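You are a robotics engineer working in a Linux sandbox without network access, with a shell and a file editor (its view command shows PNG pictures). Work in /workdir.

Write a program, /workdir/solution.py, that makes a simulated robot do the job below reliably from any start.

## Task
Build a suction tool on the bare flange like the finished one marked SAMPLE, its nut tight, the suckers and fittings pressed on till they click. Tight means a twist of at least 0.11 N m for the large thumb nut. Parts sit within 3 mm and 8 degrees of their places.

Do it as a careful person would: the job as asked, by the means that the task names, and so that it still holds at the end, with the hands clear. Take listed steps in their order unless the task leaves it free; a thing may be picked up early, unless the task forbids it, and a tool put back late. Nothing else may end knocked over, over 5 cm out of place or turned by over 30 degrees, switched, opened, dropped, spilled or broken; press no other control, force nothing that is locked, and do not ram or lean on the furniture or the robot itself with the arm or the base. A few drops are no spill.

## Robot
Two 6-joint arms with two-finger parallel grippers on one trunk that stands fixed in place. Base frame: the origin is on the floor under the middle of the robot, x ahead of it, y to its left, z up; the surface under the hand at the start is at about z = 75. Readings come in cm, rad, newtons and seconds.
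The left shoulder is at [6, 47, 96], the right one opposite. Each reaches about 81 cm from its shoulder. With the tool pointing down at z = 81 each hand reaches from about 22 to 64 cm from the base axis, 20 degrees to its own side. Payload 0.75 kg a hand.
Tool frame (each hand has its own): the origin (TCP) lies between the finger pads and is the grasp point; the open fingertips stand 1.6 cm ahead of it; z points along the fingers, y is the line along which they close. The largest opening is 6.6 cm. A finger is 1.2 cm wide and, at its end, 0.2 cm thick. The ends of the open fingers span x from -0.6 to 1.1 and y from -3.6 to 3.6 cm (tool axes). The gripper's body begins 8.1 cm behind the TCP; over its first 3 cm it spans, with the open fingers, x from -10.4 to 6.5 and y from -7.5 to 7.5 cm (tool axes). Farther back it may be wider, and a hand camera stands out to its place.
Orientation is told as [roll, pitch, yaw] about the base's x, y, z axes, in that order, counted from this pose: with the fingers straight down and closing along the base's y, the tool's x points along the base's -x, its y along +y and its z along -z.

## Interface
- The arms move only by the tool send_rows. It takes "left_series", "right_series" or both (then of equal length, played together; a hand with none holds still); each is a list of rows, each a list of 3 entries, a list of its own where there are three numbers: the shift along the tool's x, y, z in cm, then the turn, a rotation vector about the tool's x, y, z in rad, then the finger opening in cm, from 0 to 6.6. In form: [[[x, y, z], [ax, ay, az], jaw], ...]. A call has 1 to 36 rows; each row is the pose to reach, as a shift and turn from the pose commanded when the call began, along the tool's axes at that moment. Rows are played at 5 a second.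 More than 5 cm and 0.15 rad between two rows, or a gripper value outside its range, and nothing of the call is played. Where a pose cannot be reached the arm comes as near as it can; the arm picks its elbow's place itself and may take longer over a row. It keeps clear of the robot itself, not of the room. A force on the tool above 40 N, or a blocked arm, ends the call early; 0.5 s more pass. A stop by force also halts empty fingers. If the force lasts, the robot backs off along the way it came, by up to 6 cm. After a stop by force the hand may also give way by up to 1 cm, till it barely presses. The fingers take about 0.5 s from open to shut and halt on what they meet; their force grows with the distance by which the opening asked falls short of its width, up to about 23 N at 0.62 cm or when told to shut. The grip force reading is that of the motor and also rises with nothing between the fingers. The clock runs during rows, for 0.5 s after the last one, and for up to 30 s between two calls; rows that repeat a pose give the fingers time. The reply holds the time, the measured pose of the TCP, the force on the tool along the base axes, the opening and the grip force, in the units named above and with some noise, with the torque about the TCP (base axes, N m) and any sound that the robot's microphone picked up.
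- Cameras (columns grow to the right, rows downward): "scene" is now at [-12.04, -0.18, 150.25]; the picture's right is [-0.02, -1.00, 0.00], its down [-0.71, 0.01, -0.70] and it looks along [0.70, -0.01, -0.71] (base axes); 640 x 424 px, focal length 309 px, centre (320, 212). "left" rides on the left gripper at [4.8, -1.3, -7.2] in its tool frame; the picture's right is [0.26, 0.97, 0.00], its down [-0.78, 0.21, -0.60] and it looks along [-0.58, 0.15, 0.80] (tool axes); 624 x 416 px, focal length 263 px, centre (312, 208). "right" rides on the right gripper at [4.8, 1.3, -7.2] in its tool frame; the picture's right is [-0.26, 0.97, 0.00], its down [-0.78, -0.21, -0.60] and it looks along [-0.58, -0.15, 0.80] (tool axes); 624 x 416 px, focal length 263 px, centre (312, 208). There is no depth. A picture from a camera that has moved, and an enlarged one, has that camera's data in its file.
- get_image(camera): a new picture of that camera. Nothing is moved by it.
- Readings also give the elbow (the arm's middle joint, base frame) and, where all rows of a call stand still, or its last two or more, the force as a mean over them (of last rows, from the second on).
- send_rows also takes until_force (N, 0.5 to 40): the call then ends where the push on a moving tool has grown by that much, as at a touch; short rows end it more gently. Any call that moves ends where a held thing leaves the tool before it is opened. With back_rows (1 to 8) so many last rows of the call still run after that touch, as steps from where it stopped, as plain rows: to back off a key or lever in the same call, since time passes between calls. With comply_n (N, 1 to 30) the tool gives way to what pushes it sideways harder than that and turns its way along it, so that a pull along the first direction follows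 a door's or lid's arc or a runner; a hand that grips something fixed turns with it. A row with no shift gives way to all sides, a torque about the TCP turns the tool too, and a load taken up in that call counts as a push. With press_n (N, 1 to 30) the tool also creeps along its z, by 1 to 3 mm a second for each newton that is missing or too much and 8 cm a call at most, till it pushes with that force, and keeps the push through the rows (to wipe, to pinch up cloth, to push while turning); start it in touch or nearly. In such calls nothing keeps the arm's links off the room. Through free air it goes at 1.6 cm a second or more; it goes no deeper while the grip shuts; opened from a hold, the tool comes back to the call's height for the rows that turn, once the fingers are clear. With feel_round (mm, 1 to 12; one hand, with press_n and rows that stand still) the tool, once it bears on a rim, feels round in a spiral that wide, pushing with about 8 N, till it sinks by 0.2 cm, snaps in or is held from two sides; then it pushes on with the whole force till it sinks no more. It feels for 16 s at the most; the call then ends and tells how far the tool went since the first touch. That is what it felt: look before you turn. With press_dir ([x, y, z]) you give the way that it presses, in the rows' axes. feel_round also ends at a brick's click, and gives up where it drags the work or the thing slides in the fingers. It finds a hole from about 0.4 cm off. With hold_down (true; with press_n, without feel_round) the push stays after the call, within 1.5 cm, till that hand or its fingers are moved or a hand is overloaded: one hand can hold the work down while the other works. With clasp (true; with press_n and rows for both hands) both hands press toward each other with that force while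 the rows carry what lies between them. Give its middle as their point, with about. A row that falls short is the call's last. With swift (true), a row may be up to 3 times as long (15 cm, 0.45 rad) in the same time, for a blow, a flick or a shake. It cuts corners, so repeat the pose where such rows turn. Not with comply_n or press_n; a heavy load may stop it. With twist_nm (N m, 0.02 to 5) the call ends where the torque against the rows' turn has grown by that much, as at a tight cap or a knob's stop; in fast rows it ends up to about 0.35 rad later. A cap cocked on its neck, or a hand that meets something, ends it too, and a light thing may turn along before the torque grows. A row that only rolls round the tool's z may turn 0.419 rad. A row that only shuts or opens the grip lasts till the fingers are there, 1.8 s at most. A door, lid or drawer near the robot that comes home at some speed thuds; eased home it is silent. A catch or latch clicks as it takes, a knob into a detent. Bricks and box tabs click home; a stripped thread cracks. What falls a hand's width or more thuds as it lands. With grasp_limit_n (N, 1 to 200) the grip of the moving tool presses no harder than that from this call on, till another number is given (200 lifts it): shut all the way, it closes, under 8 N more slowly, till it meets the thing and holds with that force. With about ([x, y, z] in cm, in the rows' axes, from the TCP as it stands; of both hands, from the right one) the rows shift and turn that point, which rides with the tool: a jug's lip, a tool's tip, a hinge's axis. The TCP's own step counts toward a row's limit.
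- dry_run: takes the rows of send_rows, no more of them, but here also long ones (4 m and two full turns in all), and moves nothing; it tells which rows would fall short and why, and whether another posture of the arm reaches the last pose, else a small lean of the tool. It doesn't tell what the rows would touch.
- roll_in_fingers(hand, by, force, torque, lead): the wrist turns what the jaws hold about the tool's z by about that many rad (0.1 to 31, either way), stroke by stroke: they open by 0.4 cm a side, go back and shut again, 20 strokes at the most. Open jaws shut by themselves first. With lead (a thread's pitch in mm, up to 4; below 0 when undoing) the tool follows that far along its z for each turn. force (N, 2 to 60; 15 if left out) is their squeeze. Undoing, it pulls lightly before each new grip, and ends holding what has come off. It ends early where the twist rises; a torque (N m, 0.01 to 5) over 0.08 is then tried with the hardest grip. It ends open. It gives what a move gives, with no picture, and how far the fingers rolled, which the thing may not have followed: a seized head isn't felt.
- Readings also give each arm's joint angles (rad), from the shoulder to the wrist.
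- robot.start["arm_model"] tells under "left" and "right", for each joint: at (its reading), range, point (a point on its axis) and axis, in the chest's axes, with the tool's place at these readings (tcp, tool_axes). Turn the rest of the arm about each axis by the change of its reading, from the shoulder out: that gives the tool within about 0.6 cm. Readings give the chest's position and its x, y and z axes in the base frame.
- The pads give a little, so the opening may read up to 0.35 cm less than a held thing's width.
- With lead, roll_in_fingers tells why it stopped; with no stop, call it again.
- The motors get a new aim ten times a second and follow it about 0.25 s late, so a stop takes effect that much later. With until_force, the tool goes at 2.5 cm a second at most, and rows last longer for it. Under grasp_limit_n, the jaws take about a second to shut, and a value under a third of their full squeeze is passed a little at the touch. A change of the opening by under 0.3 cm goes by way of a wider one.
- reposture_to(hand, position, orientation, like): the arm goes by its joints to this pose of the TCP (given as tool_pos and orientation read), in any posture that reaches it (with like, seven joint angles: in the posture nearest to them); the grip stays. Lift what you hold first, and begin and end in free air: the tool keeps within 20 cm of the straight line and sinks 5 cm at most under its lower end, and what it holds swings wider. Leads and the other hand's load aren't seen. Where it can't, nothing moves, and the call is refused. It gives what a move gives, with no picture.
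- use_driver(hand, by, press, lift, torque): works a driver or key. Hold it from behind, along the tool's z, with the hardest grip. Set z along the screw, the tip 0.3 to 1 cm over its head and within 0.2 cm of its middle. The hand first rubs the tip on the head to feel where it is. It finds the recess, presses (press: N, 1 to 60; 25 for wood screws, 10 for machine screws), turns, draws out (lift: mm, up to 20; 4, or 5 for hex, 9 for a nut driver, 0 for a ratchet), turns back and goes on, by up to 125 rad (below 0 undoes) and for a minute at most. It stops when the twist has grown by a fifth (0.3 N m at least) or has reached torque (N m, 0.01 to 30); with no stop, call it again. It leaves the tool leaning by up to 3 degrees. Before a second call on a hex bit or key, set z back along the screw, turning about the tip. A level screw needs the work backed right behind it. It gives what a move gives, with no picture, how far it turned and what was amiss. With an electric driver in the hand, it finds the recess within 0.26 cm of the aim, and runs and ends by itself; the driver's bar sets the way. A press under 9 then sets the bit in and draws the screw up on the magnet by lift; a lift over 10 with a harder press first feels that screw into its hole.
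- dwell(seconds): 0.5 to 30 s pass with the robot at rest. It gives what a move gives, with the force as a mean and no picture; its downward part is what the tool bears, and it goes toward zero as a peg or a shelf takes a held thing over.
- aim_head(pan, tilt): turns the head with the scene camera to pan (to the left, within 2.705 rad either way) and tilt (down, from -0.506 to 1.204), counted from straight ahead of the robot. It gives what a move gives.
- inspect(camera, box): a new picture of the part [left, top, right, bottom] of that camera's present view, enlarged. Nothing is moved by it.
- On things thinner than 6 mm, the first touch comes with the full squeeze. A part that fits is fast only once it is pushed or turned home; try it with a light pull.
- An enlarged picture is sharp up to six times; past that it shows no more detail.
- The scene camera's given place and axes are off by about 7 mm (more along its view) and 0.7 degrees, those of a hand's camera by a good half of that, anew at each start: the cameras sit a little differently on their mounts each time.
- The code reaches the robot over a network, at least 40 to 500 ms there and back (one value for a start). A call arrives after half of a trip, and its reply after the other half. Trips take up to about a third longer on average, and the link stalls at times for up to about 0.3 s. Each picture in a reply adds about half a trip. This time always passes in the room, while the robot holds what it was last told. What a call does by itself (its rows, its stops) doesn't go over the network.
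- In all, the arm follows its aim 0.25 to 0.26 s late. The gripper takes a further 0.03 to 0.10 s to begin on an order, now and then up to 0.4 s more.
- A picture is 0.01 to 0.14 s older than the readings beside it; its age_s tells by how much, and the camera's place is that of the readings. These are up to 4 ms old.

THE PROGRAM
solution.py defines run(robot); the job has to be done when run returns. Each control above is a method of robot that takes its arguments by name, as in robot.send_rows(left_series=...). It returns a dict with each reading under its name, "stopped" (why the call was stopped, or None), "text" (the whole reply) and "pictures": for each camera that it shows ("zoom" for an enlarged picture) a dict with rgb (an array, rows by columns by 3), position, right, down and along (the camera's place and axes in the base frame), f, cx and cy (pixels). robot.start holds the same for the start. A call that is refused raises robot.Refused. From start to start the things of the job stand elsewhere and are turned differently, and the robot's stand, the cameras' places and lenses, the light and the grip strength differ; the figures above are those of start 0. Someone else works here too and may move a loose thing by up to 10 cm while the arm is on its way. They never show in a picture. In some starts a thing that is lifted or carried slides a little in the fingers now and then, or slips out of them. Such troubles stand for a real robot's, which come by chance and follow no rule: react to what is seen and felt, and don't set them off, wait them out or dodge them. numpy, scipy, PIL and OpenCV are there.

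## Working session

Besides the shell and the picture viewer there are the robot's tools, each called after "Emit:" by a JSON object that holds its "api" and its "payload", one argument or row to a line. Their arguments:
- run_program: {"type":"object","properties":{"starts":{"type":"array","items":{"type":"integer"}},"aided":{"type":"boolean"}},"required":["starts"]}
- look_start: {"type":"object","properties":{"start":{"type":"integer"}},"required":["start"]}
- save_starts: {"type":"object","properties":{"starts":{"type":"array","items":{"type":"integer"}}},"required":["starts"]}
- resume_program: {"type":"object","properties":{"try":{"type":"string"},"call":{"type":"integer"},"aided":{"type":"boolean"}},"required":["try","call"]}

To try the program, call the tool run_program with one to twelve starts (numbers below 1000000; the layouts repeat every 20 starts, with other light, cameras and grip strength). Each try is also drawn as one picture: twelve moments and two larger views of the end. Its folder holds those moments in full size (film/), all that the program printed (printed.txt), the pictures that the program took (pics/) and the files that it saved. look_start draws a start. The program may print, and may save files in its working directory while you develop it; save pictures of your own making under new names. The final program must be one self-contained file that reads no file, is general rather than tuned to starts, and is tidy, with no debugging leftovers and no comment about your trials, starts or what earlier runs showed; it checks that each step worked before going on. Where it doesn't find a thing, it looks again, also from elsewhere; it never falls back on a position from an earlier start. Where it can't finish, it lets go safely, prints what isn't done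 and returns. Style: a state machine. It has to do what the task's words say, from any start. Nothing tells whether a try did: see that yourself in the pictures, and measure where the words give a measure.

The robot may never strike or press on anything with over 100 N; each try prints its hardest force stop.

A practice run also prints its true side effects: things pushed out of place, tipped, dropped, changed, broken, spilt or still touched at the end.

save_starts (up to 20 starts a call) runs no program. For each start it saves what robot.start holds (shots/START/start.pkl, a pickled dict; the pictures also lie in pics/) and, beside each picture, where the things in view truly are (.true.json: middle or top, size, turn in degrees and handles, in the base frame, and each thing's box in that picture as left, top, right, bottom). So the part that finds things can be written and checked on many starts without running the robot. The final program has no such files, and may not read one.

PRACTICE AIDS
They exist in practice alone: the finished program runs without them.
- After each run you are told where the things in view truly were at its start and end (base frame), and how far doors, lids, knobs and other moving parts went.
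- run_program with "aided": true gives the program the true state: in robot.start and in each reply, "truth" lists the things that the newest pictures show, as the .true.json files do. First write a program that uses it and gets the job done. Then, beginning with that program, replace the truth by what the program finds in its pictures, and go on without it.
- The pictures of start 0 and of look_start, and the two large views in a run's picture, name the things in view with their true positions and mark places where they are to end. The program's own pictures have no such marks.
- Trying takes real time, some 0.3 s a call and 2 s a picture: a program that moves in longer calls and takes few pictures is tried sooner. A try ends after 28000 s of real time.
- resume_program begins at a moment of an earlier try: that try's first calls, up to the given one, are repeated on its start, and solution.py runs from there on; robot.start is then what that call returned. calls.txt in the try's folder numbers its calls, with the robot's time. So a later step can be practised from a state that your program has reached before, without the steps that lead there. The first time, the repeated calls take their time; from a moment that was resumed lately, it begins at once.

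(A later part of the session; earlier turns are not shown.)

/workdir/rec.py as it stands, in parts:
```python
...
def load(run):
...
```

```bash
cd /workdir && cut -c1-330 runs/008_start6/dev.txt | sed -n 1,130p
```

```text
mount [-0.15  0.26 -0.2 ] 0.82
cal 0.87 [ 0.    0.34  0.26 -1.3   1.3   0.05] [-0. -0.  0.] [-0.01  0.01 -0.  ] [28.37  2.89] 6.83 0.57
mount [-0.14  0.25 -0.19] 0.96
cal 0.9 [-0.    0.26  0.35 -1.27  1.26 -0.07] [ 0.   -0.01  0.  ] [-0.02  0.07  0.  ] [28.31  2.94] 6.96 0.56
cal 0.86 [ 0.    0.3   0.27 -0.94  1.28 -0.76] [ 0.02 -0.01  0.01] [-0.24  0.07  0.  ] [28.11  2.84] 6.37 1.42
cal 0.89 [-0.    0.33  0.19 -1.01  1.25 -0.61] [ 0.01 -0.03  0.01] [-0.26  0.15  0.  ] [28.17  2.78] 6.48 1.77
cal 0.87 [ 0.    0.34  0.19 -1.01  1.23 -0.59] [ 0.02 -0.03  0.01] [-0.28  0.14  0.  ] [28.18  2.78] 6.51 1.89
mount [-0.36 -0.36  0.7 ] 0.94
cal 0.88 [ 0.   -0.19 -0.08  3.79  0.77 -0.1 ] [ 0.  0. -0.] [-0.02  0.   -0.  ] [27.47  3.55] 5.54 1.65
mount [-0.37 -0.34  0.7 ] 0.86
cal 0.88 [-0.   -0.19 -0.06  3.81  1.01 -2.73] [ 0.01  0.   -0.  ] [-0.   -0.03 -0.01] [27.15  3.6 ] 8.08 1.66
cal 0.9 [-0.   -0.3   0.14  3.64  0.91 -2.18] [0.03 0.01 0.01] [-0.12 -0.07 -0.01] [27.23  3.48] 7.57 1.59
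cal 0.88 [-0.   -0.31  0.14  3.63  0.94 -2.23] [0.02 0.   0.01] [-0.13 -0.09 -0.01] [27.23  3.49] 7.61 1.59
cal 0.87 [ 0.   -0.31  0.15  3.62  0.92 -2.22] [0.02 0.   0.01] [-0.13 -0.09 -0.01] [27.23  3.48] 7.61 1.58
===== black hose fitting right [31.6, -6.7, 76.2] 47.75 50.19
 see black hose fitting [30.4  -5.85 74.97] 0.76
 see black hose fitting [30.39 -5.85 75.  ] 0.81
   above t 53.8 tip [30.22 -6.   76.7 ] w 3.8 0.1 F [-2.1, -2.9, 2.5] (([31.6, -6.7, 76.2], 0, -137.0, 75.0), ([28.6, 2.7, 78.9], 0, 7.0)) 
   down t 55.1 tip [30.45 -5.74 75.96] w 3.8 0.0 F [-0.5, -0.6, 1.5] (([31.6, -6.7, 76.2], 0, -137.0, 75.0), ([28.6, 2.7, 78.9], 0, 7.0)) 
   nudge t 56.2 tip [30.4  -5.9  75.96] w 3.8 0.0 F [-1.3, -1.6, 2.0] (([31.6, -6.7, 76.2], 0, -137.0, 75.0), ([28.6, 2.7, 78.9], 0, 7.0)) 
   shut t 58.5 tip [30.4  -5.94 75.94] w 1.65 33.6 F [-0.5, -0.3, 2.3] (([31.5, -6.6, 76.2], 0, -136.0, 75.0), ([28.6, 2.7, 78.9], 0, 7.0)) 
   lift t 59.9 tip [30.48 -5.8  79.22] w 1.65 33.3 F [-0.2, -1.2, -4.0] (([31.6, -6.5, 79.5], 0, -135.0, 78.3), ([28.6, 2.7, 78.9], 0, 7.0)) 
 held prior [0.32 0.   2.49] [  0.22  -0.05 -57.3 ]
 held [0.32 0.   2.49] [  0.18  -0.03 -57.3 ] 0.76 world [30.5  -5.71 78.29] 0.19
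   over t 63.0 tip [24.04 -0.04 86.39] w 1.65 33.4 F [-2.9, -10.4, -0.4] (([25.3, -0.7, 86.8], 0, -125.0, 85.5), ([28.6, 2.7, 78.9], 0, 7.0)) 
 held [0.32 0.01 2.48] [  0.3   -0.04 -57.3 ] 0.77 world [23.91  0.2  79.2 ] 0.47
 flange [27.22  3.45 75.01] [-0.03 -0.05  7.59] 0.86 223 err [-0.12  0.2   3.46] [-0.   -0.49  0.  ]
   nudge [-0.05  0.01  3.36] [ 0.01 -0.18  0.  ]
 held [0.32 0.01 2.48] [  0.22  -0.08 -57.3 ] 0.69 world [24.15  0.13 77.07] 0.41
 flange [27.22  3.43 75.02] [-0.04 -0.06  7.58] 0.84 202 err [0.12 0.13 1.33] [-0.12 -0.39  0.  ]
   nudge [-0.01 -0.32  1.03] [0.49 0.68 0.  ]
   nudge [-0.03 -0.11  1.04] [0.48 0.22 0.  ]
   nudge [-0.03 -0.12  1.03] [0.48 0.22 0.  ]
   nudge [-0.04  0.05  0.99] [ 0.55 -0.23  0.  ]
   nudge [0.11 0.08 0.97] [ 0.21 -0.36  0.  ]
   nudge [0.12 0.07 0.93] [ 0.18 -0.41  0.  ]
   ready t 76.0 tip [24.15  0.02 77.62] w 1.65 33.1 F [0.7, 3.4, 1.1] (([25.4, -0.6, 78.0], 1, -124.0, 76.7), ([28.6, 2.7, 78.9], 0, 7.0)) 
   push 0.53 0 err [-0.05 -0.1   0.75] [ 0.44 -0.17  0.  ]
    t 77.4 tip [24.01 -0.16 77.44] w 1.65 32.9 F [-2.4, -4.8, 0.9] (([25.3, -0.7, 77.8], 1, -125.0, 76.5), ([28.6, 2.7, 78.9], 0, 7.0)) 
   push 0.13 0 err [0.14 0.05 0.33] [ 0.29 -0.4   0.  ]
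    t 78.9 tip [24.17  0.01 77.02] w 1.65 32.6 F [0.2, -0.6, 2.8] (([25.4, -0.6, 77.4], 1, -125.0, 76.1), ([28.6, 2.8, 78.9], 0, 7.0)) 
   push 0 0 err [ 0.06 -0.04  0.13] [ 0.45 -0.11  0.  ]
    t 80.4 tip [24.11 -0.08 76.82] w 1.65 33.2 F [-2.9, -6.1, 2.0] (([25.4, -0.6, 77.2], 0, -125.0, 75.9), ([28.6, 2.8, 78.9], 0, 7.0)) 
   push 0 4 err [ 0.12 -0.01  0.01] [ 0.26 -0.2   0.  ]
    t 81.9 tip [24.16 -0.05 76.7 ] w 1.65 32.7 F [0.0, -1.0, 7.0] (([25.4, -0.6, 77.1], 0, -124.0, 75.8), ([28.6, 2.8, 78.9], 0, 7.0)) {'heard': 'snap'}
   push 0 8 err [ 0.12 -0.01  0.01] [ 0.26 -0.2   0.  ]
    t 83.3 tip [24.16 -0.05 76.7 ] w 1.65 33.0 F [0.8, 2.2, 11.5] (([25.4, -0.6, 77.1], 0, -124.0, 75.8), ([28.6, 2.8, 78.9], 0, 7.0)) 
   push 0 12 err [ 0.12 -0.01  0.02] [ 0.36 -0.26  0.  ]
    t 84.8 tip [24.16 -0.05 76.71] w 1.65 33.4 F [-0.1, -0.3, 16.1] (([25.4, -0.6, 77.1], 0, -124.0, 75.8), ([28.6, 2.8, 78.9], 0, 7.0)) 
   push 0 16 err [ 0.11 -0.01  0.01] [ 0.39 -0.2   0.  ]
    t 86.1 tip [24.16 -0.05 76.7 ] w 1.65 32.9 F [2.2, 4.2, 17.9] (([25.4, -0.6, 77.1], 0, -124.0, 75.8), ([28.6, 2.8, 78.9], 0, 7.0)) {'right hand out of reach, approached as far as the arm can': "row 3 (row 3: the arm would meet the robot's body; short by 0.4 cm and 0.0 rad)"}
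   push 0 22 err [ 0.12 -0.    0.01] [ 0.33 -0.3   0.  ]
    t 87.0 tip [24.16 -0.05 76.7 ] w 1.65 33.4 F [0.9, 2.5, 18.2] (([25.4, -0.6, 77.1], 0, -124.0, 75.8), ([28.6, 2.8, 78.9], 0, 7.0)) {'right hand out of reach, approached as far as the arm can': "row 1 (row 1: the arm would meet the robot's body; short by 3.4 cm and 0.07 rad)"}
   push 0 28 err [ 0.12 -0.01  0.01] [ 0.33 -0.3   0.  ]
    t 87.8 tip [24.16 -0.05 76.7 ] w 1.65 33.2 F [1.8, 2.5, 17.8] (([25.4, -0.6, 77.1], 0, -124.0, 75.8), ([28.6, 2.8, 78.9], 0, 7.0)) {'right hand out of reach, approached as far as the arm can': "row 1 (row 1: the arm would meet the robot's body; short by 4.5 cm and 0.087 rad)"}
   eased t 88.7 tip [24.16 -0.05 76.7 ] w 1.65 33.4 F [1.7, 3.5, 18.2] (([25.4, -0.6, 77.1], 0, -124.0, 75.8), ([28.6, 2.8, 78.9], 0, 7.0)) {'right hand out of reach, approached as far as the arm can': "row 1 (row 1: the arm would meet the robot's body; short by 3.0 cm and 0.052 rad)"}
   open t 90.3 tip [23.81 -0.01 76.55] w 2.96 0.1 F [-0.7, 0.2, 17.3] (([25.4, -0.6, 77.1], 0, -124.0, 75.8), ([28.7, 2.8, 78.9], 0, 7.0)) 
   clear t 95.1 tip [23.04 -1.61 84.89] w 6.58 0.1 F [1.0, 2.2, -2.1] (([25.4, -0.7, 77.1], 0, -124.0, 75.8), ([28.6, 2.7, 78.9], 0, 7.0)) 
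===== brass silencer right [43.1, -22.4, 76.3] 44.52 54.12
 see brass silencer [ 42.25 -21.37  75.  ] 0.94
 see brass silencer [ 42.23 -21.41  75.04] 0.8
   above t 103.8 tip [ 42.04 -21.63  76.8 ] w 3.36 0.2 F [-4.9, -5.2, 1.2] (([43.1, -22.4, 76.3], 0, -169.0, 75.0), ([28.6, 2.7, 78.9], 0, 7.0)) 
   down t 105.1 tip [ 42.23 -21.42  76.37] w 3.36 0.1 F [-5.8, -4.6, 1.5] (([43.1, -22.4, 76.3], 0, -169.0, 75.0), ([28.6, 2.7, 78.9], 0, 7.0)) 
   shut t 107.2 tip [ 42.3  -21.41  76.33] w 1.22 28.7 F [-6.2, -4.3, 1.8] (([43.1, -22.4, 76.3], 0, -169.0, 75.0), ([28.6, 2.7, 78.9], 0, 7.0)) 
   lift t 108.6 tip [ 42.33 -21.32  79.22] w 1.22 29.0 F [-0.9, -0.7, -3.9] (([43.1, -22.3, 79.2], 0, -169.0, 77.9), ([28.6, 2.7, 78.9], 0, 7.0)) 
 held prior [0.35 0.   2.86] [  0.08   0.22 -57.3 ]
 held [ 0.47 -0.    2.81] [ -0.39   0.31 -57.3 ] 0.85 world [ 42.23 -21.31  77.97] 0.46
   over t 113.0 tip [30.72  1.15 86.06] w 1.22 28.8 F [-3.5, -7.0, -0.3] (([32.0, 0.3, 86.2], 2, -130.0, 84.9), ([28.6, 2.7, 78.9], 0, 7.0)) 
 held [ 0.47 -0.    2.79] [ -0.25   0.27 -57.3 ] 0.77 world [31.23  1.01 79.2 ] 0.28
 flange [27.28  3.54 75.01] [-0.17 -0.02  7.52] 0.8 299 err [-0.01 -0.04  3.44] [-0.03 -0.43  0.  ]
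 held [ 0.48 -0.    2.79] [ -0.32   0.26 -57.3 ] 0.8 world [31.31  1.1  77.03] 0.46
 flange [27.27  3.51 75.03] [-0.23 -0.02  7.55] 0.79 240 err [0.08 0.06 1.26] [-0.16 -0.64  0.  ]
   nudge [-0.07 -0.26  0.99] [ 0.15 -0.06  0.  ]
   nudge [-0.1  -0.26  0.74] [ 0.41 -0.05  0.  ]
   nudge [-0.1  -0.2   0.75] [ 0.36 -0.16  0.  ]
   nudge [-0.07  0.12  0.75] [ 0.16 -0.95  0.  ]
   nudge [0.16 0.15 0.74] [-0.3  -0.98  0.  ]
   nudge [0.15 0.15 0.73] [-0.3  -0.98  0.  ]
   ready t 124.5 tip [31.38  1.27 77.76] w 1.22 28.8 F [1.4, 2.2, 2.2] (([32.6, 0.4, 77.9], 1, -130.0, 76.6), ([28.6, 2.7, 78.9], 0, 7.0)) 
   push 0.33 0 err [ 0.03 -0.03  0.67] [-0.03 -0.54  0.  ]
    t 126.0 tip [31.3   1.09 77.69] w 1.22 28.8 F [-1.8, -3.5, 1.9] (([32.6, 0.2, 77.8], 1, -130.0, 76.5), ([28.6, 2.7, 78.9], 0, 7.0)) 
   push -0.07 0 err [0.12 0.06 0.41] [-0.21 -0.77  0.  ]
    t 127.5 tip [31.37  1.18 77.44] w 1.22 29.1 F [-1.0, -0.1, 2.9] (([32.6, 0.3, 77.5], 1, -130.0, 76.2), ([28.7, 2.8, 78.9], 0, 7.0)) 
   push 0 0 err [0.1  0.05 0.38] [-0.14 -0.74  0.  ]
    t 128.9 tip [31.35  1.17 77.4 ] w 1.22 28.6 F [-1.1, -2.7, 1.5] (([32.6, 0.3, 77.5], 1, -130.0, 76.2), ([28.7, 2.8, 78.9], 0, 7.0)) 
   push 0 4 err [ 0.08 -0.    0.04] [-0.12 -0.81  0.  ]
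    t 130.4 tip [31.34  1.11 77.07] w 1.22 28.7 F [-0.1, -1.7, 3.5] (([32.6, 0.3, 77.2], 1, -130.0, 75.9), ([28.7, 2.8, 78.9], 0, 7.0)) 
   push 0 8 err [ 0.08 -0.06 -0.05] [-0.02 -0.6   0.  ]
    t 131.9 tip [31.35  1.06 76.98] w 1.22 28.9 F [-0.7, -2.5, 9.5] (([32.6, 0.2, 77.1], 1, -130.0, 75.8), ([28.6, 2.7, 78.9], 0, 7.0)) {'heard': 'snap'}
   push 0 12 err [ 0.08 -0.05 -0.05] [ 0.03 -0.63  0.  ]
    t 133.3 tip [31.35  1.07 76.98] w 1.22 28.9 F [0.6, 1.0, 13.7] (([32.6, 0.2, 77.1], 0, -130.0, 75.8), ([28.6, 2.7, 78.9], 0, 7.0)) 
   push 0 16 err [ 0.1  -0.05 -0.06] [ 0.01 -0.69  0.  ]
    t 134.8 tip [31.37  1.07 76.97] w 1.22 28.8 F [2.5, 3.8, 19.4] (([32.6, 0.2, 77.1], 0, -130.0, 75.8), ([28.6, 2.7, 78.9], 0, 7.0)) 
   push 0 22 err [ 0.09 -0.05 -0.07] [ 0.16 -0.64  0.  ]
    t 136.3 tip [31.37  1.07 76.96] w 1.22 28.8 F [0.5, 2.3, 25.6] (([32.6, 0.2, 77.1], 0, -130.0, 75.8), ([28.6, 2.7, 78.9], 0, 7.0)) 
   push 0 28 err [ 0.09 -0.05 -0.07] [ 0.27 -0.69  0.  ]
    t 137.8 tip [31.36  1.07 76.96] w 1.22 29.3 F [0.4, 0.2, 29.5] (([32.6, 0.2, 77.1], 0, -130.0, 75.8), ([28.6, 2.7, 78.9], 0, 7.0)) 
   eased t 139.3 tip [31.35  1.08 76.96] w 1.22 29.0 F [1.7, 3.5, -3.6] (([32.6, 0.2, 77.1], 0, -130.0, 75.8), ([28.6, 2.8, 78.9], 0, 7.0)) 
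   open t 140.9 tip [31.24  1.17 77.02] w 2.61 0.0 F [1.5, 2.4, -2.9] (([32.6, 0.2, 77.1], 0, -130.0, 75.8), ([28.6, 2.8, 78.9], 0, 7.0)) 
   clear t 145.4 tip [31.21  1.3  87.4 ] w 6.61 0.0 F [1.6, 4.1, -1.5] (([32.6, 0.2, 77.1], 0, -130.0, 75.8), ([28.6, 2.8, 78.9], 0, 7.0)) 
===== red collar left [44.9, 17.5, 76.2] 48.8 49.71
 see red collar [44.48 17.72 74.81] 0.83
 see red collar [44.47 17.7  74.77] 0.93
   above t 156.9 tip [44.41 17.76 76.32] w 4.99 0.1 F [0.8, -0.2, 1.8] (([44.9, 17.5, 76.2], 0, -3.0, 75.0), ([28.6, 2.8, 78.9], 0, 7.0)) 
   down t 158.2 tip [44.26 17.79 75.44] w 4.99 0.1 F [-5.8, 6.2, 2.0] (([44.9, 17.5, 76.2], 0, -3.0, 75.0), ([28.6, 2.8, 78.9], 0, 7.0)) 
   nudge t 159.3 tip [44.45 17.66 75.47] w 4.99 0.1 F [-3.9, 3.3, 1.5] (([44.9, 17.5, 76.2], 0, -3.0, 75.0), ([28.6, 2.8, 78.9], 0, 7.0)) 
   shut t 161.3 tip [44.47 17.63 75.47] w 2.87 33.0 F [-6.6, 5.6, 1.1] (([44.9, 17.4, 76.2], 0, -2.0, 75.0), ([28.6, 2.8, 78.9], 0, 7.0)) 
   lift t 162.8 tip [44.55 17.63 78.42] w 2.87 32.2 F [0.4, 0.2, -4.7] (([45.0, 17.4, 79.2], 0, -2.0, 78.0), ([28.6, 2.8, 78.9], 0, 7.0)) 
 held prior [0.37 0.   2.22] [ -0.53   0.38 -57.3 ]
 held [ 0.45 -0.03  2.19] [ -0.59   0.31 -57.3 ] 0.86 world [44.49 17.62 77.78] 0.34
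   over t 167.0 tip [27.83  2.49 86.27] w 2.87 33.1 F [-2.8, 5.6, -0.3] (([28.1, 2.4, 86.9], 0, -29.0, 85.7), ([28.6, 2.8, 78.9], 0, 7.0)) 
 held [ 0.45 -0.03  2.19] [ -0.58   0.32 -57.3 ] 0.86 world [28.51  2.8  83.31] 0.18
 flange [28.28  2.85 75.02] [-0.03  0.01  6.97] 0.83 318 err [ 0.22 -0.07  6.78] [ 0.16 -0.06  0.  ]
   nudge [0.06 0.12 6.51] [ 0.36 -0.24  0.  ]
   nudge [-0.    0.22  6.49] [ 0.44 -0.46  0.  ]
   nudge [-0.08  0.19  6.5 ] [ 0.71 -0.36  0.  ]
   nudge [ 0.03 -0.1   6.47] [0.43 0.4  0.  ]
 held [ 0.45 -0.03  2.19] [ -0.59   0.31 -57.3 ] 0.86 world [28.5   2.56 81.72] 0.83
 flange [28.29  2.83 75.01] [-0.03  0.07  6.95] 0.84 293 err [ 0.16 -0.29  5.2 ] [0.22 0.74 0.  ]
   nudge [0.06 0.09 5.03] [ 0.17 -0.18  0.  ]
   nudge [-0.    0.16  4.88] [ 0.29 -0.5   0.  ]
   nudge [-0.09 -0.01  4.86] [0.39 0.03 0.  ]
   nudge [-0.1  -0.02  4.85] [0.39 0.03 0.  ]
   nudge [-0.11 -0.02  4.84] [0.39 0.03 0.  ]
   nudge [0.13 0.03 4.85] [-0.13 -0.23  0.  ]
   ready t 181.9 tip [28.49  2.81 82.03] w 2.87 32.8 F [-0.3, 2.0, 0.9] (([28.8, 2.8, 82.7], 0, -29.0, 81.5), ([28.6, 2.8, 78.9], 0, 7.0)) 
   push 4.45 0 err [ 0.16 -0.13  4.83] [-0.31  0.25  0.  ]
    t 183.4 tip [28.53  2.66 82.01] w 2.87 32.8 F [1.3, 0.5, 2.5] (([28.9, 2.6, 82.7], 1, -29.0, 81.4), ([28.6, 2.8, 78.9], 0, 7.0)) 
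   push 4.05 0 err [ 0.17 -0.17  4.43] [-0.31  0.25  0.  ]
    t 184.9 tip [28.55  2.62 81.61] w 2.87 32.4 F [1.3, -0.3, 2.5] (([28.9, 2.6, 82.3], 1, -29.0, 81.0), ([28.6, 2.8, 78.9], 0, 7.0)) 
```

```bash
cd /workdir && ls runs runs/008_start6 runs/008_start6/film; python -c "
from rec import *
L=load('runs/008_start6')
for i,(n,kw,r) in enumerate(L):
    if n=='roll_in_fingers': print(i,kw, r['text'][:2000]); print()
"
```

```text
runs:
002_start1
003_start0
004_start17
004_start7
005_start0
005_start10
006_start1
006_start11
006_start6
006_start7
007_start6
007_start7
008_start11
008_start6

runs/008_start6:
calls.txt
dev.txt
film
film.png
log.pkl
pics
printed.txt
solution.py

runs/008_start6/film:
00_0s.png
01_28s.png
02_60s.png
03_82s.png
04_104s.png
05_132s.png
06_177s.png
07_226s.png
08_280s.png
09_469s.png
10_615s.png
11_749s.png
263 {'hand': 'right', 'by': 20, 'force': 15, 'torque': 0.15, 'lead': 1.25} clock: 400.4
left_tool_pos: [30.31, 37.73, 103.49]
left_orientation: [-0.033, -0.042, 0.012]
left_force: [0.9, -0.2, -0.2]
left_mean force: [-0.04, -0.15, 0.12]
left_wrist_torque: [0.0, -0.03, 0.05]
left_gripper_width: 6.61
left_grasp_force: 0.1
left_joint angles: [0.353, -0.356, 0.0, 2.019, 0.017, 1.429, 0.361]
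left_elbow: [1.41, 48.71, 126.21]
right_tool_pos: [28.69, 3.82, 81.33]
right_orientation: [0.026, 0.058, -1.895]
right_force: [-2.3, -1.4, 3.4]
right_mean force: [-3.39, -3.42, 3.78]
right_wrist_torque: [-0.12, -0.1, -0.01]
right_gripper_width: 6.53
right_grasp_force: 0.0
right_joint angles: [1.159, 0.838, 0.0, 1.086, -0.023, 1.157, 3.063]
right_elbow: [16.5, -22.89, 111.6]
chest position: [-0.0, -0.01, 96.0]
chest axes: [[1.0, 0.0, 0.0001], [0.0, 1.0, 0.0], [-0.0001, 0.0, 1.0]]
head pan, tilt: [0.178, 1.054]
fingers rolled: 2.653
strokes: 4

265 {'hand': 'right', 'by': 20, 'force': 15, 'torque': 0.15, 'lead': 1.25} clock: 468.9
left_tool_pos: [30.31, 37.73, 103.49]
left_orientation: [-0.033, -0.042, 0.012]
left_force: [-0.4, -0.8, -0.4]
left_mean force: [-0.11, -0.11, 0.19]
left_wrist_torque: [0.01, -0.01, 0.04]
left_gripper_width: 6.61
left_grasp_force: 0.0
left_joint angles: [0.353, -0.356, 0.0, 2.019, 0.017, 1.429, 0.36]
left_elbow: [1.41, 48.71, 126.21]
right_tool_pos: [29.18, 4.02, 81.32]
right_orientation: [0.03, 0.05, -1.765]
right_force: [-1.3, -0.1, 4.6]
right_mean force: [-1.84, -0.8, 4.2]
right_wrist_torque: [-0.03, -0.06, 0.09]
right_gripper_width: 6.55
right_grasp_force: 0.0
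right_joint angles: [1.15, 0.857, 0.0, 1.049, -0.017, 1.178, 2.92]
right_elbow: [16.9, -22.71, 111.09]
chest position: [-0.0, -0.01, 96.0]
chest axes: [[1.0, 0.0, 0.0001], [0.0, 1.0, 0.0], [-0.0001, 0.0, 1.0]]
head pan, tilt: [0.178, 1.054]
fingers rolled: 0.14
strokes: 3

267 {'hand': 'right', 'by': 20, 'force': 15, 'torque': 0.15, 'lead': 1.25} clock: 495.2
left_tool_pos: [30.31, 37.73, 103.49]
left_orientation: [-0.033, -0.042, 0.012]
left_force: [0.0, -0.3, -0.2]
left_wrist_torque: [-0.04, -0.03, 0.01]
left_gripper_width: 6.61
left_grasp_force: 0.1
left_joint angles: [0.353, -0.356, 0.0, 2.019, 0.017, 1.429, 0.36]
left_elbow: [1.41, 48.71, 126.21]
right_tool_pos: [30.23, 3.7, 81.58]
right_orientation: [0.007, 0.054, -1.929]
right_force: [-1.2, -1.6, -0.9]
right_wrist_torque: [0.05, -0.09, 0.24]
right_gripper_width: 2.81
right_grasp_force: 15.3
right_joint angles: [1.126, 0.86, 0.0, 1.035, -0.003, 1.192, 3.054]
right_elbow: [17.51, -23.0, 111.11]
chest position: [0.01, -0.01, 96.0]
chest axes: [[1.0, 0.0, 0.0], [0.0, 1.0, 0.0], [0.0, 0.0, 1.0]]
head pan, tilt: [0.178, 1.054]
fingers rolled: 0.052
strokes: 3
stopped: the arm has no room for the strokes

269 {'hand': 'right', 'by': 20, 'force': 15, 'torque': 0.15, 'lead': 1.25} clock: 524.8
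left_tool_pos: [30.31, 37.73, 103.49]
left_orientation: [-0.033, -0.042, 0.012]
left_force: [-0.6, -0.2, 0.0]
left_wrist_torque: [0.04, -0.01, 0.01]
left_gripper_width: 6.61
left_grasp_force: 0.1
left_joint angles: [0.353, -0.356, 0.0, 2.019, 0.017, 1.429, 0.36]
left_elbow: [1.41, 48.71, 126.21]
right_tool_pos: [30.29, 3.58, 81.4]
right_orientation: [-0.018, 0.059, -1.951]
right_force: [0.8, 1.7, 1.2]
right_wrist_torque: [-0.01, 0.03, 0.12]
right_gripper_width: 2.64
right_grasp_force: 12.8
right_joint angles: [1.115, 0.857, 0.0, 1.047, 0.023, 1.178, 3.056]
right_elbow: [17.69, -23.09, 111.1]
chest position: [0.01, -0.01, 96.0]
chest axes: [[1.0, 0.0, 0.0], [0.0, 1.0, 0.0], [0.0, 0.0, 1.0]]
head pan, tilt: [0.178, 1.054]
fingers rolled: 0.052
strokes: 3
stopped: the arm has no room for the strokes
```

```bash
cd /workdir && cut -c1-250 runs/008_start6/dev.txt | sed -n 130,330p | grep -v nudge
```

```text
    t 184.9 tip [28.55  2.62 81.61] w 2.87 32.4 F [1.3, -0.3, 2.5] (([28.9, 2.6, 82.3], 1, -29.0, 81.0), ([28.6, 2.8, 78.9], 0, 7.0)) 
   push 0 0 err [ 0.01 -0.18  0.46] [-0.23  0.16  0.  ]
    t 189.0 tip [28.39  2.59 77.63] w 2.81 30.7 F [-0.6, 0.2, 3.7] (([28.7, 2.6, 78.4], 4, -20.0, 77.0), ([28.7, 2.6, 78.9], 0, 8.0)) 
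   push 0 4 err [ 0.02 -0.14  0.02] [-0.26  0.27  0.  ]
    t 190.5 tip [28.39  2.63 77.2 ] w 2.81 31.3 F [0.4, -2.2, 3.8] (([28.7, 2.6, 77.9], 4, -20.0, 76.6), ([28.7, 2.6, 78.9], 0, 8.0)) 
   eased t 192.0 tip [28.39  2.69 77.18] w 2.81 31.1 F [-3.4, 4.9, 0.7] (([28.7, 2.7, 77.9], 4, -20.0, 76.6), ([28.7, 2.7, 78.9], 0, 8.0)) 
   open t 193.5 tip [28.44  2.66 77.16] w 4.23 0.0 F [-1.2, 1.7, 0.8] (([28.7, 2.7, 77.8], 0, -20.0, 76.6), ([28.7, 2.7, 78.9], 0, 8.0)) 
   clear t 198.1 tip [28.71  2.17 87.31] w 6.61 0.0 F [1.5, -4.4, -2.4] (([28.7, 2.7, 77.8], 0, -20.0, 76.6), ([28.7, 2.7, 78.9], 0, 8.0)) 
===== black cross arm left [34.8, 25.9, 76.6] 35.68 49.71
 see black cross arm [34.35 26.15 74.89] 0.73
 see black cross arm [34.36 26.07 74.84] 0.74
   above t 206.7 tip [34.2  26.14 75.66] w 4.61 0.0 F [1.9, -0.7, 1.5] (([34.8, 25.9, 76.6], 0, 91.0, 75.0), ([28.7, 2.7, 78.9], 0, 8.0)) 
   down t 208.0 tip [34.29 26.09 75.01] w 4.61 0.0 F [-3.5, 2.6, 2.5] (([34.8, 25.9, 76.6], 0, 91.0, 75.0), ([28.7, 2.7, 78.9], 0, 8.0)) 
   shut t 214.1 tip [34.35 26.06 75.04] w 2.52 32.5 F [-4.0, 3.9, 1.5] (([34.9, 25.9, 76.6], 0, 91.0, 75.0), ([28.7, 2.7, 78.9], 0, 8.0)) 
   lift t 215.6 tip [34.27 26.09 78.06] w 2.52 32.7 F [0.4, -0.2, -5.1] (([34.8, 26.0, 79.6], 0, 91.0, 78.0), ([28.7, 2.7, 78.9], 0, 8.0)) 
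 held prior [0.42 0.   1.77] [  0.21  -0.3  -57.3 ]
 held [ 0.43 -0.02  1.75] [  1.05   0.04 -57.29] 0.73 world [34.3  26.1  77.85] 0.76
   over t 220.8 tip [27.96  3.03 85.12] w 2.52 32.9 F [-3.5, 8.4, -1.3] (([28.3, 2.9, 86.7], 1, -173.0, 84.9), ([28.7, 2.7, 78.9], 0, 8.0)) 
 held [ 0.41 -0.03  1.76] [  1.08   0.29 -57.29] 0.65 world [28.26  2.73 83.43] 0.32
 flange [28.3   2.79 74.97] [0.14 0.05 7.41] 0.8 192 err [-0.05 -0.02  4.55] [ 0.12  0.41 -0.22]
 held [ 0.4  -0.03  1.76] [  0.97   0.46 -57.29] 0.66 world [28.39  2.79 81.19] 0.19
 flange [28.28  2.78 74.98] [0.05 0.13 7.39] 0.81 239 err [0.11 0.02 2.29] [-0.02 -0.11  0.  ]
   ready t 227.2 tip [28.36  2.82 81.28] w 2.52 32.3 F [-0.5, -0.7, 0.7] (([28.7, 2.7, 82.8], 1, -172.0, 81.1), ([28.7, 2.7, 78.9], 0, 8.0)) 
   push 1.77 0 err [ 0.07 -0.02  1.94] [ 0.13 -0.11  0.15]
    t 228.7 tip [28.4   2.8  81.05] w 2.52 32.5 F [-0.2, -0.5, 1.9] (([28.7, 2.7, 82.6], 1, -172.0, 80.9), ([28.7, 2.7, 78.9], 0, 8.0)) 
   push 1.37 0 err [0.04 0.   1.56] [0.13 0.06 0.2 ]
    t 230.2 tip [28.36  2.82 80.67] w 2.52 32.9 F [-0.3, -0.6, 1.8] (([28.7, 2.7, 82.2], 1, -172.0, 80.5), ([28.7, 2.7, 78.9], 0, 8.0)) 
   push 0 0 err [0.02 0.01 0.06] [ 0.15 -0.04  0.28]
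    t 232.0 tip [28.34  2.83 79.18] w 2.52 32.5 F [0.3, 0.4, 1.7] (([28.7, 2.7, 80.7], 1, -172.0, 79.0), ([28.7, 2.7, 78.9], 0, 8.0)) 
   push 0 4 err [ 0.02 -0.01 -0.05] [0.15 0.07 0.17]
    t 233.5 tip [28.34  2.81 79.06] w 2.52 32.4 F [-1.6, 1.4, 5.3] (([28.7, 2.7, 80.6], 1, -172.0, 78.9), ([28.7, 2.7, 78.9], 0, 8.0)) 
   eased t 235.1 tip [28.34  2.81 79.08] w 2.52 32.8 F [-0.8, -0.7, -0.9] (([28.7, 2.7, 80.6], 1, -172.0, 78.9), ([28.7, 2.7, 78.9], 0, 8.0)) 
   open t 236.8 tip [28.37  2.8  79.07] w 3.86 0.0 F [0.6, -3.0, 0.1] (([28.7, 2.7, 80.6], 0, -172.0, 79.0), ([28.7, 2.7, 78.9], 0, 8.0)) 
   clear t 241.0 tip [28.43  2.7  87.31] w 6.61 0.0 F [-0.1, -0.5, -3.2] (([28.7, 2.7, 80.6], 0, -172.0, 79.0), ([28.7, 2.7, 78.9], 0, 8.0)) 
===== white cross arm right [33.3, -18.2, 76.1] 39.69 54.61
 see white cross arm [ 32.28 -17.34  75.05] 0.76
 see white cross arm [ 32.27 -17.37  75.03] 0.83
   above t 253.7 tip [ 32.11 -17.52  75.77] w 4.61 0.0 F [-2.3, -1.7, 2.1] (([33.3, -18.2, 76.1], 0, 107.0, 75.0), ([28.7, 2.7, 78.9], 0, 8.0)) 
   down t 254.9 tip [ 32.21 -17.36  75.3 ] w 4.61 0.1 F [-4.8, -4.4, 2.1] (([33.3, -18.2, 76.1], 0, 107.0, 75.0), ([28.7, 2.7, 78.9], 0, 8.0)) 
   shut t 257.4 tip [ 32.43 -17.29  75.32] w 2.52 32.8 F [-2.9, -3.8, 1.8] (([33.4, -18.2, 76.1], 0, 108.0, 75.0), ([28.7, 2.7, 78.9], 0, 8.0)) 
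   lift t 258.9 tip [ 32.44 -17.24  78.34] w 2.52 33.0 F [-0.9, -0.9, -4.5] (([33.4, -18.1, 79.1], 0, 108.0, 78.0), ([28.7, 2.7, 78.9], 0, 8.0)) 
 held prior [0.39 0.   1.8 ] [ -0.01   0.25 -57.3 ]
 held [ 0.53 -0.    1.84] [ -0.16  -0.01 -57.3 ] 0.78 world [ 32.43 -17.29  78.05] 0.23
   over t 263.0 tip [27.02  3.58 84.59] w 2.52 32.8 F [-3.7, -12.0, -1.1] (([28.4, 2.7, 85.5], 1, 97.0, 84.4), ([28.7, 2.7, 78.9], 0, 8.0)) 
 held [0.56 0.02 1.8 ] [ -0.4   -0.37 -57.3 ] 0.73 world [27.36  3.68 83.68] 0.33
 flange [27.31  3.45 75.03] [-0.34 -0.37  8.57] 0.65 530 err [ 0.16 -0.13  3.73] [-0.16 -0.62 -0.74]
 held [0.56 0.02 1.8 ] [ -0.41  -0.58 -57.3 ] 0.74 world [27.3   3.65 81.47] 0.23
 flange [27.33  3.42 75.03] [-0.44 -0.45  8.58] 0.62 537 err [ 0.16 -0.05  1.53] [-0.34 -0.62 -0.29]
   ready t 272.7 tip [27.28  3.66 81.31] w 2.52 33.0 F [-0.6, -0.6, 0.4] (([28.6, 2.8, 82.2], 0, 98.0, 81.1), ([28.7, 2.7, 78.9], 0, 8.0)) 
   push 0.71 0 err [ 0.11 -0.01  0.98] [-0.26 -0.48  0.04]
    t 274.2 tip [27.26  3.77 81.18] w 2.52 32.5 F [0.2, 0.8, 2.0] (([28.6, 2.9, 82.1], 0, 98.0, 81.0), ([28.7, 2.7, 78.9], 0, 8.0)) 
   push 0.31 0 err [ 0.1  -0.02  0.9 ] [-0.26 -0.47  0.04]
    t 275.6 tip [27.27  3.77 81.1 ] w 2.52 33.2 F [0.9, 0.5, 6.9] (([28.6, 2.9, 82.0], 0, 98.0, 80.9), ([28.7, 2.7, 78.9], 0, 8.0)) 
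   push 0 0 err [ 0.12 -0.05  0.89] [-0.37 -0.36  0.02]
    t 277.2 tip [27.29  3.8  81.08] w 2.52 32.9 F [2.4, 3.6, 12.8] (([28.6, 2.9, 82.0], 1, 98.0, 80.9), ([28.7, 2.7, 78.9], 0, 8.0)) 
   push 0 4 err [ 0.12 -0.07  0.86] [-0.36 -0.24 -0.04]
    t 278.7 tip [27.31  3.8  81.06] w 2.52 33.4 F [2.0, 3.7, 14.7] (([28.6, 2.9, 82.0], 1, 98.0, 80.8), ([28.7, 2.7, 78.9], 0, 8.0)) 
   eased t 280.2 tip [27.34  3.58 80.17] w 2.52 32.9 F [1.1, 1.0, 0.9] (([28.7, 2.7, 81.1], 2, 98.0, 79.8), ([28.7, 2.7, 78.9], 0, 8.0)) 
   open t 281.8 tip [27.16  3.58 80.16] w 3.77 0.0 F [0.8, 1.7, 1.6] (([28.7, 2.7, 81.1], 0, 98.0, 80.0), ([28.7, 2.7, 78.9], 0, 8.0)) 
   clear t 286.1 tip [27.14  3.81 87.38] w 6.58 0.0 F [-1.1, -2.3, -2.8] (([28.7, 2.7, 81.1], 0, 98.0, 80.0), ([28.7, 2.7, 78.9], 0, 8.0)) 
===== large thumb nut right [37.1, -6.2, 75.7] 51.31 54.61
 see large thumb nut [35.93 -5.25 74.98] 0.42
 see large thumb nut [35.92 -5.28 74.92] 0.43
   above t 294.1 tip [36.01 -5.2  76.14] w 4.47 0.1 F [0.1, 1.4, 2.1] (([37.1, -6.2, 75.7], 0, 130.0, 75.0), ([28.7, 2.7, 78.9], 0, 8.0)) 
   down t 295.4 tip [35.96 -5.47 75.34] w 4.47 0.1 F [-1.3, -1.1, 2.0] (([37.1, -6.2, 75.7], 0, 130.0, 75.0), ([28.7, 2.7, 78.9], 0, 8.0)) 
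   shut t 300.9 tip [36.04 -5.22 75.1 ] w 2.35 32.0 F [1.6, 1.9, 1.7] (([37.1, -6.2, 75.7], 0, 129.0, 75.0), ([28.7, 2.7, 78.9], 0, 8.0)) 
   lift t 302.3 tip [36.12 -5.14 77.98] w 2.35 31.7 F [0.2, -0.9, -5.1] (([37.2, -6.1, 78.6], 0, 129.0, 77.9), ([28.7, 2.7, 78.9], 0, 8.0)) 
 held prior [0.39 0.   1.72] [ -0.09   0.65 -57.3 ]
 held [ 0.49 -0.01  1.66] [  0.09   0.94 -57.29] 0.43 world [36.08 -5.19 77.89] 0.77
   over t 305.9 tip [27.09  3.92 85.7 ] w 2.35 32.0 F [-4.6, -12.2, -1.0] (([28.4, 3.0, 86.4], 1, 144.0, 85.7), ([28.7, 2.7, 78.9], 0, 8.0)) 
 held [0.63 0.01 1.5 ] [ -1.78   0.92 -57.27] 0.4 world [27.04  3.43 85.31] 2.19
 flange [27.31  3.46 75.  ] [-0.15 -0.33  8.37] 0.66 636 err [-0.21 -0.02  3.1 ] [1.56 1.63 0.  ]
 held [0.66 0.02 1.48] [ -2.19   0.4  -57.26] 0.4 world [27.08  3.55 83.38] 0.65
 flange [27.3   3.47 75.02] [-0.09 -0.37  8.37] 0.66 526 err [-0.15  0.09  1.17] [ 1.01 -0.19  0.  ]
   ready t 319.9 tip [27.33  3.67 83.26] w 2.35 31.7 F [6.0, 12.7, -1.4] (([28.6, 2.8, 84.0], 2, 144.0, 83.2), ([28.7, 2.7, 78.9], 0, 8.0)) 
   push 0.68 0 err [-0.06 -0.06  0.84] [ 0.84 -0.43  0.  ]
    t 321.3 tip [27.34  3.67 83.02] w 2.35 32.3 F [-0.7, 0.2, 0.3] (([28.6, 2.8, 83.7], 2, 144.0, 83.0), ([28.7, 2.7, 78.9], 0, 8.0)) 
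   push 0.28 0 err [-0.08 -0.04  0.56] [ 0.83 -0.43  0.  ]
    t 322.8 tip [27.31  3.68 82.74] w 2.35 31.8 F [-0.2, -0.2, 2.2] (([28.6, 2.8, 83.4], 2, 144.0, 82.7), ([28.7, 2.7, 78.9], 0, 8.0)) 
   push 0 0 err [ 0.02 -0.15  0.3 ] [ 0.96 -0.24  0.  ]
    t 324.3 tip [27.43  3.59 82.48] w 2.35 31.8 F [-0.8, 0.7, 2.8] (([28.7, 2.7, 83.2], 2, 143.0, 82.4), ([28.7, 2.7, 78.9], 0, 8.0)) 
   push 0 4 err [-0.08 -0.29 -0.4 ] [1.19 0.35 0.  ]
    t 325.8 tip [27.35  3.44 81.78] w 2.35 32.4 F [-2.1, -2.5, 3.6] (([28.7, 2.6, 82.5], 0, 143.0, 81.8), ([28.7, 2.6, 78.9], 0, 8.0)) 
   eased t 327.3 tip [27.33  3.46 81.8 ] w 2.35 32.1 F [4.3, 7.1, -2.9] (([28.6, 2.6, 82.5], 0, 143.0, 81.8), ([28.6, 2.6, 78.9], 0, 8.0)) 
   roll t 400.4 tip [27.58  4.42 80.04] w 6.53 0.0 F [-2.3, -1.4, 3.4] (([29.6, 2.8, 82.5], 0, -11.0, 81.8), ([29.6, 2.8, 78.9], 0, 3.0)) {'fingers rolled': 2.653, 'strokes': 4}
   roll t 468.9 tip [28.01  4.65 80.04] w 6.55 0.0 F [-1.3, -0.1, 4.6] (([30.5, 2.8, 82.5], 0, -12.0, 81.8), ([30.5, 2.8, 78.9], 0, 3.0)) {'fingers rolled': 0.14, 'strokes': 3}
   roll t 495.2 tip [29.1   4.36 80.31] w 2.81 15.3 F [-1.2, -1.6, -0.9] (([30.3, 2.7, 82.5], 0, -19.0, 81.8), ([30.3, 2.7, 78.9], 0, -5.0)) {'stopped': 'the arm has no room for the strokes', 'fingers rolled': 0.052, 'strokes': 3}
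   roll t 524.8 tip [29.15  4.28 80.17] w 2.64 12.8 F [0.8, 1.7, 1.2] (([30.2, 2.7, 82.5], 0, -31.0, 81.8), ([30.2, 2.7, 78.9], 0, -16.0)) {'stopped': 'the arm has no room for the strokes', 'fingers rolled': 0.052, 'strokes': 3}
   open t 526.5 tip [29.27  4.4  80.16] w 3.6 0.0 F [3.1, 7.5, 0.4] (([30.2, 2.7, 82.5], 0, -31.0, 81.8), ([30.2, 2.7, 78.9], 0, -16.0)) 
   clear t 530.8 tip [29.34  4.22 84.19] w 6.61 0.2 F [-0.2, 1.1, -2.9] (([30.2, 2.7, 82.5], 0, -31.0, 81.8), ([30.2, 2.7, 78.9], 0, -16.0)) 
===== blue sucker left [40.6, 5.8, 76.1] 53.78 51.9
 see blue sucker [40.16  6.05 74.88] 0.85
 see blue sucker [40.17  6.01 74.81] 0.9
   above t 543.7 tip [40.15  6.06 75.99] w 4.7 0.0 F [0.6, -0.2, 2.0] (([40.6, 5.8, 76.1], 0, 105.0, 75.0), ([30.2, 2.7, 78.9], 0, -16.0)) 
   down t 545.0 tip [40.14  6.08 75.27] w 4.7 0.0 F [-0.8, 0.9, 3.0] (([40.6, 5.8, 76.1], 0, 105.0, 75.0), ([30.2, 2.7, 78.9], 0, -16.0)) 
   shut t 550.6 tip [40.11  6.04 74.94] w 2.03 33.3 F [-2.5, 2.4, 1.3] (([40.5, 5.8, 76.1], 0, 107.0, 75.0), ([30.2, 2.7, 78.9], 0, -16.0)) 
   lift t 552.1 tip [40.15  6.14 77.84] w 2.03 33.2 F [0.3, -0.1, -5.2] (([40.6, 5.9, 79.0], 1, 107.0, 77.9), ([30.2, 2.7, 78.9], 0, -16.0)) 
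 held prior [0.45 0.   1.71] [ -0.33  -0.26 -57.3 ]
 held [ 0.39 -0.01  1.61] [ -0.05  -0.46 -57.3 ] 0.88 world [40.16  6.13 77.79] 0.56
   over t 555.5 tip [33.85  3.2  85.64] w 2.03 32.0 F [5.9, -10.1, -1.5] (([34.2, 3.1, 86.8], 0, 99.0, 85.7), ([30.2, 2.7, 78.9], 0, -16.0)) 
 held [ 0.4  -0.01  1.61] [ -0.08  -0.37 -57.3 ] 0.93 world [33.9   3.47 84.79] 0.07
 flange [27.81  3.29 74.93] [0.13 0.18 4.98] 0.1 693 err [ 0.45 -0.33  3.57] [-0.2  0.2  0. ]
 held [ 0.4  -0.01  1.61] [ -0.04  -0.44 -57.3 ] 0.93 world [33.38  3.77 82.53] 0.62
 flange [27.81  3.22 75.14] [-0.02  0.25  3.64] 0.11 568 err [-0.03  0.2   1.12] [ 0.36 -0.16  0.  ]
   ready t 564.5 tip [33.46  3.55 82.44] w 2.03 33.4 F [0.9, -2.3, 1.2] (([33.8, 3.4, 83.6], 1, 99.0, 82.5), ([30.2, 2.7, 78.9], 0, -16.0)) 
   push 0.54 0 err [-0.02 -0.01  0.76] [-0.23  0.58  0.  ]
    t 566.0 tip [33.44  3.54 82.26] w 2.03 33.3 F [0.8, -1.3, 2.1] (([33.8, 3.4, 83.4], 1, 99.0, 82.3), ([30.2, 2.7, 78.9], 0, -16.0)) 
   push 0.14 0 err [-0.03  0.    0.37] [-0.2   0.54  0.  ]
    t 567.5 tip [33.43  3.56 81.87] w 2.03 32.6 F [-0.8, 0.9, 2.8] (([33.8, 3.4, 83.0], 1, 99.0, 81.9), ([30.2, 2.7, 78.9], 0, -16.0)) 
   push 0 0 err [-0.05  0.05  0.25] [-0.19  0.41  0.  ]
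    t 568.9 tip [33.4   3.6  81.75] w 2.03 33.3 F [-0.8, 2.6, 1.8] (([33.8, 3.4, 82.9], 1, 99.0, 81.8), ([30.2, 2.7, 78.9], 0, -16.0)) 
   push 0 4 err [-0.13  0.29 -0.51] [ 0.17 -0.31  0.  ]
    t 570.4 tip [33.3   3.84 80.98] w 2.03 33.1 F [-2.3, 3.7, 1.2] (([33.7, 3.7, 82.1], 0, 99.0, 81.0), ([30.2, 2.7, 78.9], 0, -16.0)) 
   push 0 8 err [-0.15  0.38 -0.51] [ 0.18 -0.57  0.  ]
    t 572.0 tip [33.28  3.92 80.99] w 2.03 33.1 F [-1.1, 3.3, -1.0] (([33.7, 3.7, 82.1], 0, 99.0, 81.0), ([30.2, 2.7, 78.9], 0, -16.0)) 
   push 0 12 err [-0.18  0.39 -0.67] [ 0.18 -0.57  0.  ]
    t 573.5 tip [33.25  3.93 80.83] w 2.03 32.7 F [0.0, 0.1, 0.4] (([33.6, 3.8, 82.0], 0, 99.0, 80.9), ([30.2, 2.7, 78.9], 0, -16.0)) 
   push 0 16 err [-0.3   0.59 -0.95] [ 0.49 -0.86  0.  ]
    t 575.0 tip [33.12  4.12 80.55] w 2.03 32.9 F [2.3, -2.9, 3.5] (([33.5, 4.0, 81.7], 1, 99.0, 80.6), ([30.2, 2.7, 78.9], 0, -16.0)) 
   push 0 22 err [-0.29  0.9  -1.47] [ 0.68 -1.41  0.  ]
    t 576.4 tip [33.1   4.44 80.03] w 2.03 33.3 F [1.3, -0.1, 3.9] (([33.5, 4.3, 81.2], 1, 99.0, 80.0), ([30.2, 2.7, 78.9], 0, -16.0)) 
   push 0 28 err [-0.26  0.98 -1.63] [ 0.7  -1.66  0.  ]
    t 577.9 tip [33.12  4.52 79.86] w 2.03 32.9 F [0.0, 1.3, 10.7] (([33.5, 4.3, 81.0], 2, 99.0, 79.9), ([30.2, 2.7, 78.9], 0, -16.0)) 
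   eased t 579.4 tip [33.34  3.74 81.54] w 2.03 33.1 F [0.7, -0.7, -4.3] (([33.7, 3.6, 82.7], 1, 99.0, 81.6), ([30.2, 2.7, 78.9], 0, -16.0)) 
   open t 581.1 tip [33.49  3.55 81.79] w 3.92 0.0 F [2.0, -0.3, -3.7] (([32.0, 4.6, 77.6], 75, 10.0, 75.7), ([30.0, 2.6, 78.9], 0, -16.0)) 
   clear t 585.2 tip [33.34  3.71 87.15] w 6.61 0.1 F [0.4, 0.7, -4.6] (([32.0, 4.6, 77.6], 75, 10.0, 75.7), ([30.0, 2.6, 78.9], 0, -16.0)) 
===== blue sucker left [45.7, 2.9, 76.1] 59.32 48.09
 see blue sucker [45.4   3.06 74.85] 0.79
 see blue sucker [45.31  3.13 74.77] 0.91
   above t 593.6 tip [45.18  3.24 76.19] w 4.7 0.1 F [-2.9, 4.5, 2.2] (([45.7, 2.9, 76.1], 0, -61.0, 75.0), ([30.0, 2.6, 78.9], 0, -16.0)) 
   down t 595.1 tip [45.18  3.13 75.36] w 4.7 0.0 F [-9.3, 10.3, 2.3] (([45.7, 2.9, 76.1], 0, -61.0, 75.0), ([30.0, 2.6, 78.9], 0, -16.0)) 
   shut t 600.9 tip [45.33  3.08 74.94] w 2.2 32.2 F [8.7, -8.6, 1.8] (([45.7, 2.9, 76.1], 0, -87.0, 75.0), ([30.0, 2.6, 78.9], 0, -16.0)) 
   lift t 602.4 tip [45.28  3.14 77.54] w 2.2 32.3 F [0.6, -0.5, -3.2] (([45.6, 2.9, 78.6], 0, -87.0, 77.6), ([30.0, 2.6, 78.9], 0, -16.0)) 
 held prior [0.41 0.   2.08] [ -0.04   0.34 -57.3 ]
 held [ 0.39 -0.03  1.7 ] [ -0.28   0.03 -57.3 ] 0.87 world [45.3   3.15 77.39] 0.62
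   over t 606.7 tip [21.82  2.87 84.97] w 2.2 32.8 F [4.2, -9.3, -1.5] (([22.2, 2.8, 85.9], 1, -108.0, 84.8), ([30.0, 2.6, 78.9], 0, -16.0)) 
 held [ 0.4  -0.02  1.69] [ -0.48  -0.03 -57.3 ] 0.93 world [22.52  2.95 84.78] 0.14
 flange [28.07  3.01 75.24] [ 0.05  0.23 -0.68] 0.11 665 err [ 0.02 -0.11  3.22] [-0.1   0.09  0.  ]
 held [ 0.4  -0.03  1.69] [ -0.48  -0.01 -57.3 ] 0.92 world [22.54  3.13 82.8 ] 0.29
 flange [28.09  2.95 75.2 ] [ 0.17  0.27 -1.22] 0.14 513 err [0.01 0.09 1.26] [-0.02  0.    0.  ]
   ready t 618.5 tip [22.61  3.01 82.62] w 2.2 32.5 F [-1.0, 2.5, 0.4] (([23.0, 2.9, 83.6], 0, -108.0, 82.5), ([30.0, 2.6, 78.9], 0, -16.0)) 
   push 0.53 0 err [ 0.08 -0.12  0.82] [-0.25  0.6   0.  ]
    t 620.0 tip [22.64  2.91 82.51] w 2.2 33.1 F [-1.5, 0.6, 1.9] (([23.0, 2.8, 83.5], 1, -108.0, 82.4), ([30.0, 2.6, 78.9], 0, -16.0)) 
   push 0.13 0 err [ 0.1  -0.18  0.42] [-0.25  0.6   0.  ]
    t 621.5 tip [22.66  2.85 82.11] w 2.2 32.2 F [1.1, 0.3, 2.1] (([23.0, 2.8, 83.1], 1, -108.0, 82.0), ([30.0, 2.6, 78.9], 0, -16.0)) 
   push 0 0 err [ 0.11 -0.22  0.25] [-0.27  0.65  0.  ]
    t 622.9 tip [22.66  2.81 81.93] w 2.2 33.4 F [0.5, 0.6, 1.6] (([23.0, 2.7, 82.9], 1, -108.0, 81.8), ([30.0, 2.6, 78.9], 0, -16.0)) 
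   push 0 4 err [ 0.01  0.03 -0.28] [ 0.04 -0.09  0.  ]
    t 624.4 tip [22.56  3.06 81.41] w 2.2 32.3 F [0.2, -0.1, 1.2] (([22.9, 3.0, 82.4], 0, -108.0, 81.3), ([30.0, 2.6, 78.9], 0, -16.0)) 
   push 0 8 err [-0.1   0.23 -0.43] [ 0.15 -0.35  0.  ]
    t 625.9 tip [22.46  3.26 81.25] w 2.2 32.7 F [1.2, -5.7, -1.8] (([22.8, 3.2, 82.2], 1, -108.0, 81.1), ([30.0, 2.6, 78.9], 0, -16.0)) 
   push 0 12 err [-0.08  0.27 -0.48] [ 0.04 -0.39  0.  ]
    t 627.4 tip [22.48  3.3  81.2 ] w 2.2 33.1 F [1.0, -1.2, 0.7] (([22.9, 3.2, 82.2], 1, -108.0, 81.1), ([30.0, 2.6, 78.9], 0, -16.0)) 
   push 0 16 err [-0.11  0.41 -0.69] [ 0.25 -0.74  0.  ]
    t 628.8 tip [22.45  3.44 81.  ] w 2.2 32.8 F [-0.2, 1.0, 1.9] (([22.8, 3.4, 82.0], 1, -108.0, 80.9), ([30.0, 2.6, 78.9], 0, -16.0)) 
   push 0 22 err [-0.33  0.58 -1.13] [ 0.49 -1.51  0.  ]
    t 630.3 tip [22.23  3.61 80.55] w 2.2 32.3 F [-0.8, -0.2, 4.4] (([22.6, 3.5, 81.5], 2, -108.0, 80.4), ([30.0, 2.6, 78.9], 0, -16.0)) 
   push 0 28 err [-0.71  0.77 -1.75] [ 0.9  -2.21  0.  ]
    t 631.8 tip [21.86  3.81 79.94] w 2.2 32.8 F [-2.2, -0.9, 5.5] (([22.2, 3.7, 80.9], 3, -109.0, 79.8), ([30.0, 2.6, 78.9], 0, -16.0)) 
   eased t 633.2 tip [22.51  2.79 81.86] w 2.2 32.5 F [-0.3, 0.0, -3.4] (([22.9, 2.7, 82.8], 0, -108.0, 81.8), ([30.0, 2.6, 78.9], 0, -16.0)) 
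   open t 634.7 tip [22.59  2.67 82.07] w 3.86 0.1 F [0.5, -2.6, -3.4] (([32.0, 4.6, 77.6], 75, 10.0, 75.7), ([30.0, 2.6, 78.9], 0, -16.0)) {'heard': 'thud'}
   clear t 638.8 tip [22.79  2.31 87.35] w 6.55 0.1 F [0.9, -4.9, -2.0] (([32.0, 4.6, 77.6], 75, 10.0, 75.7), ([30.0, 2.6, 78.9], 0, -16.0)) 
```

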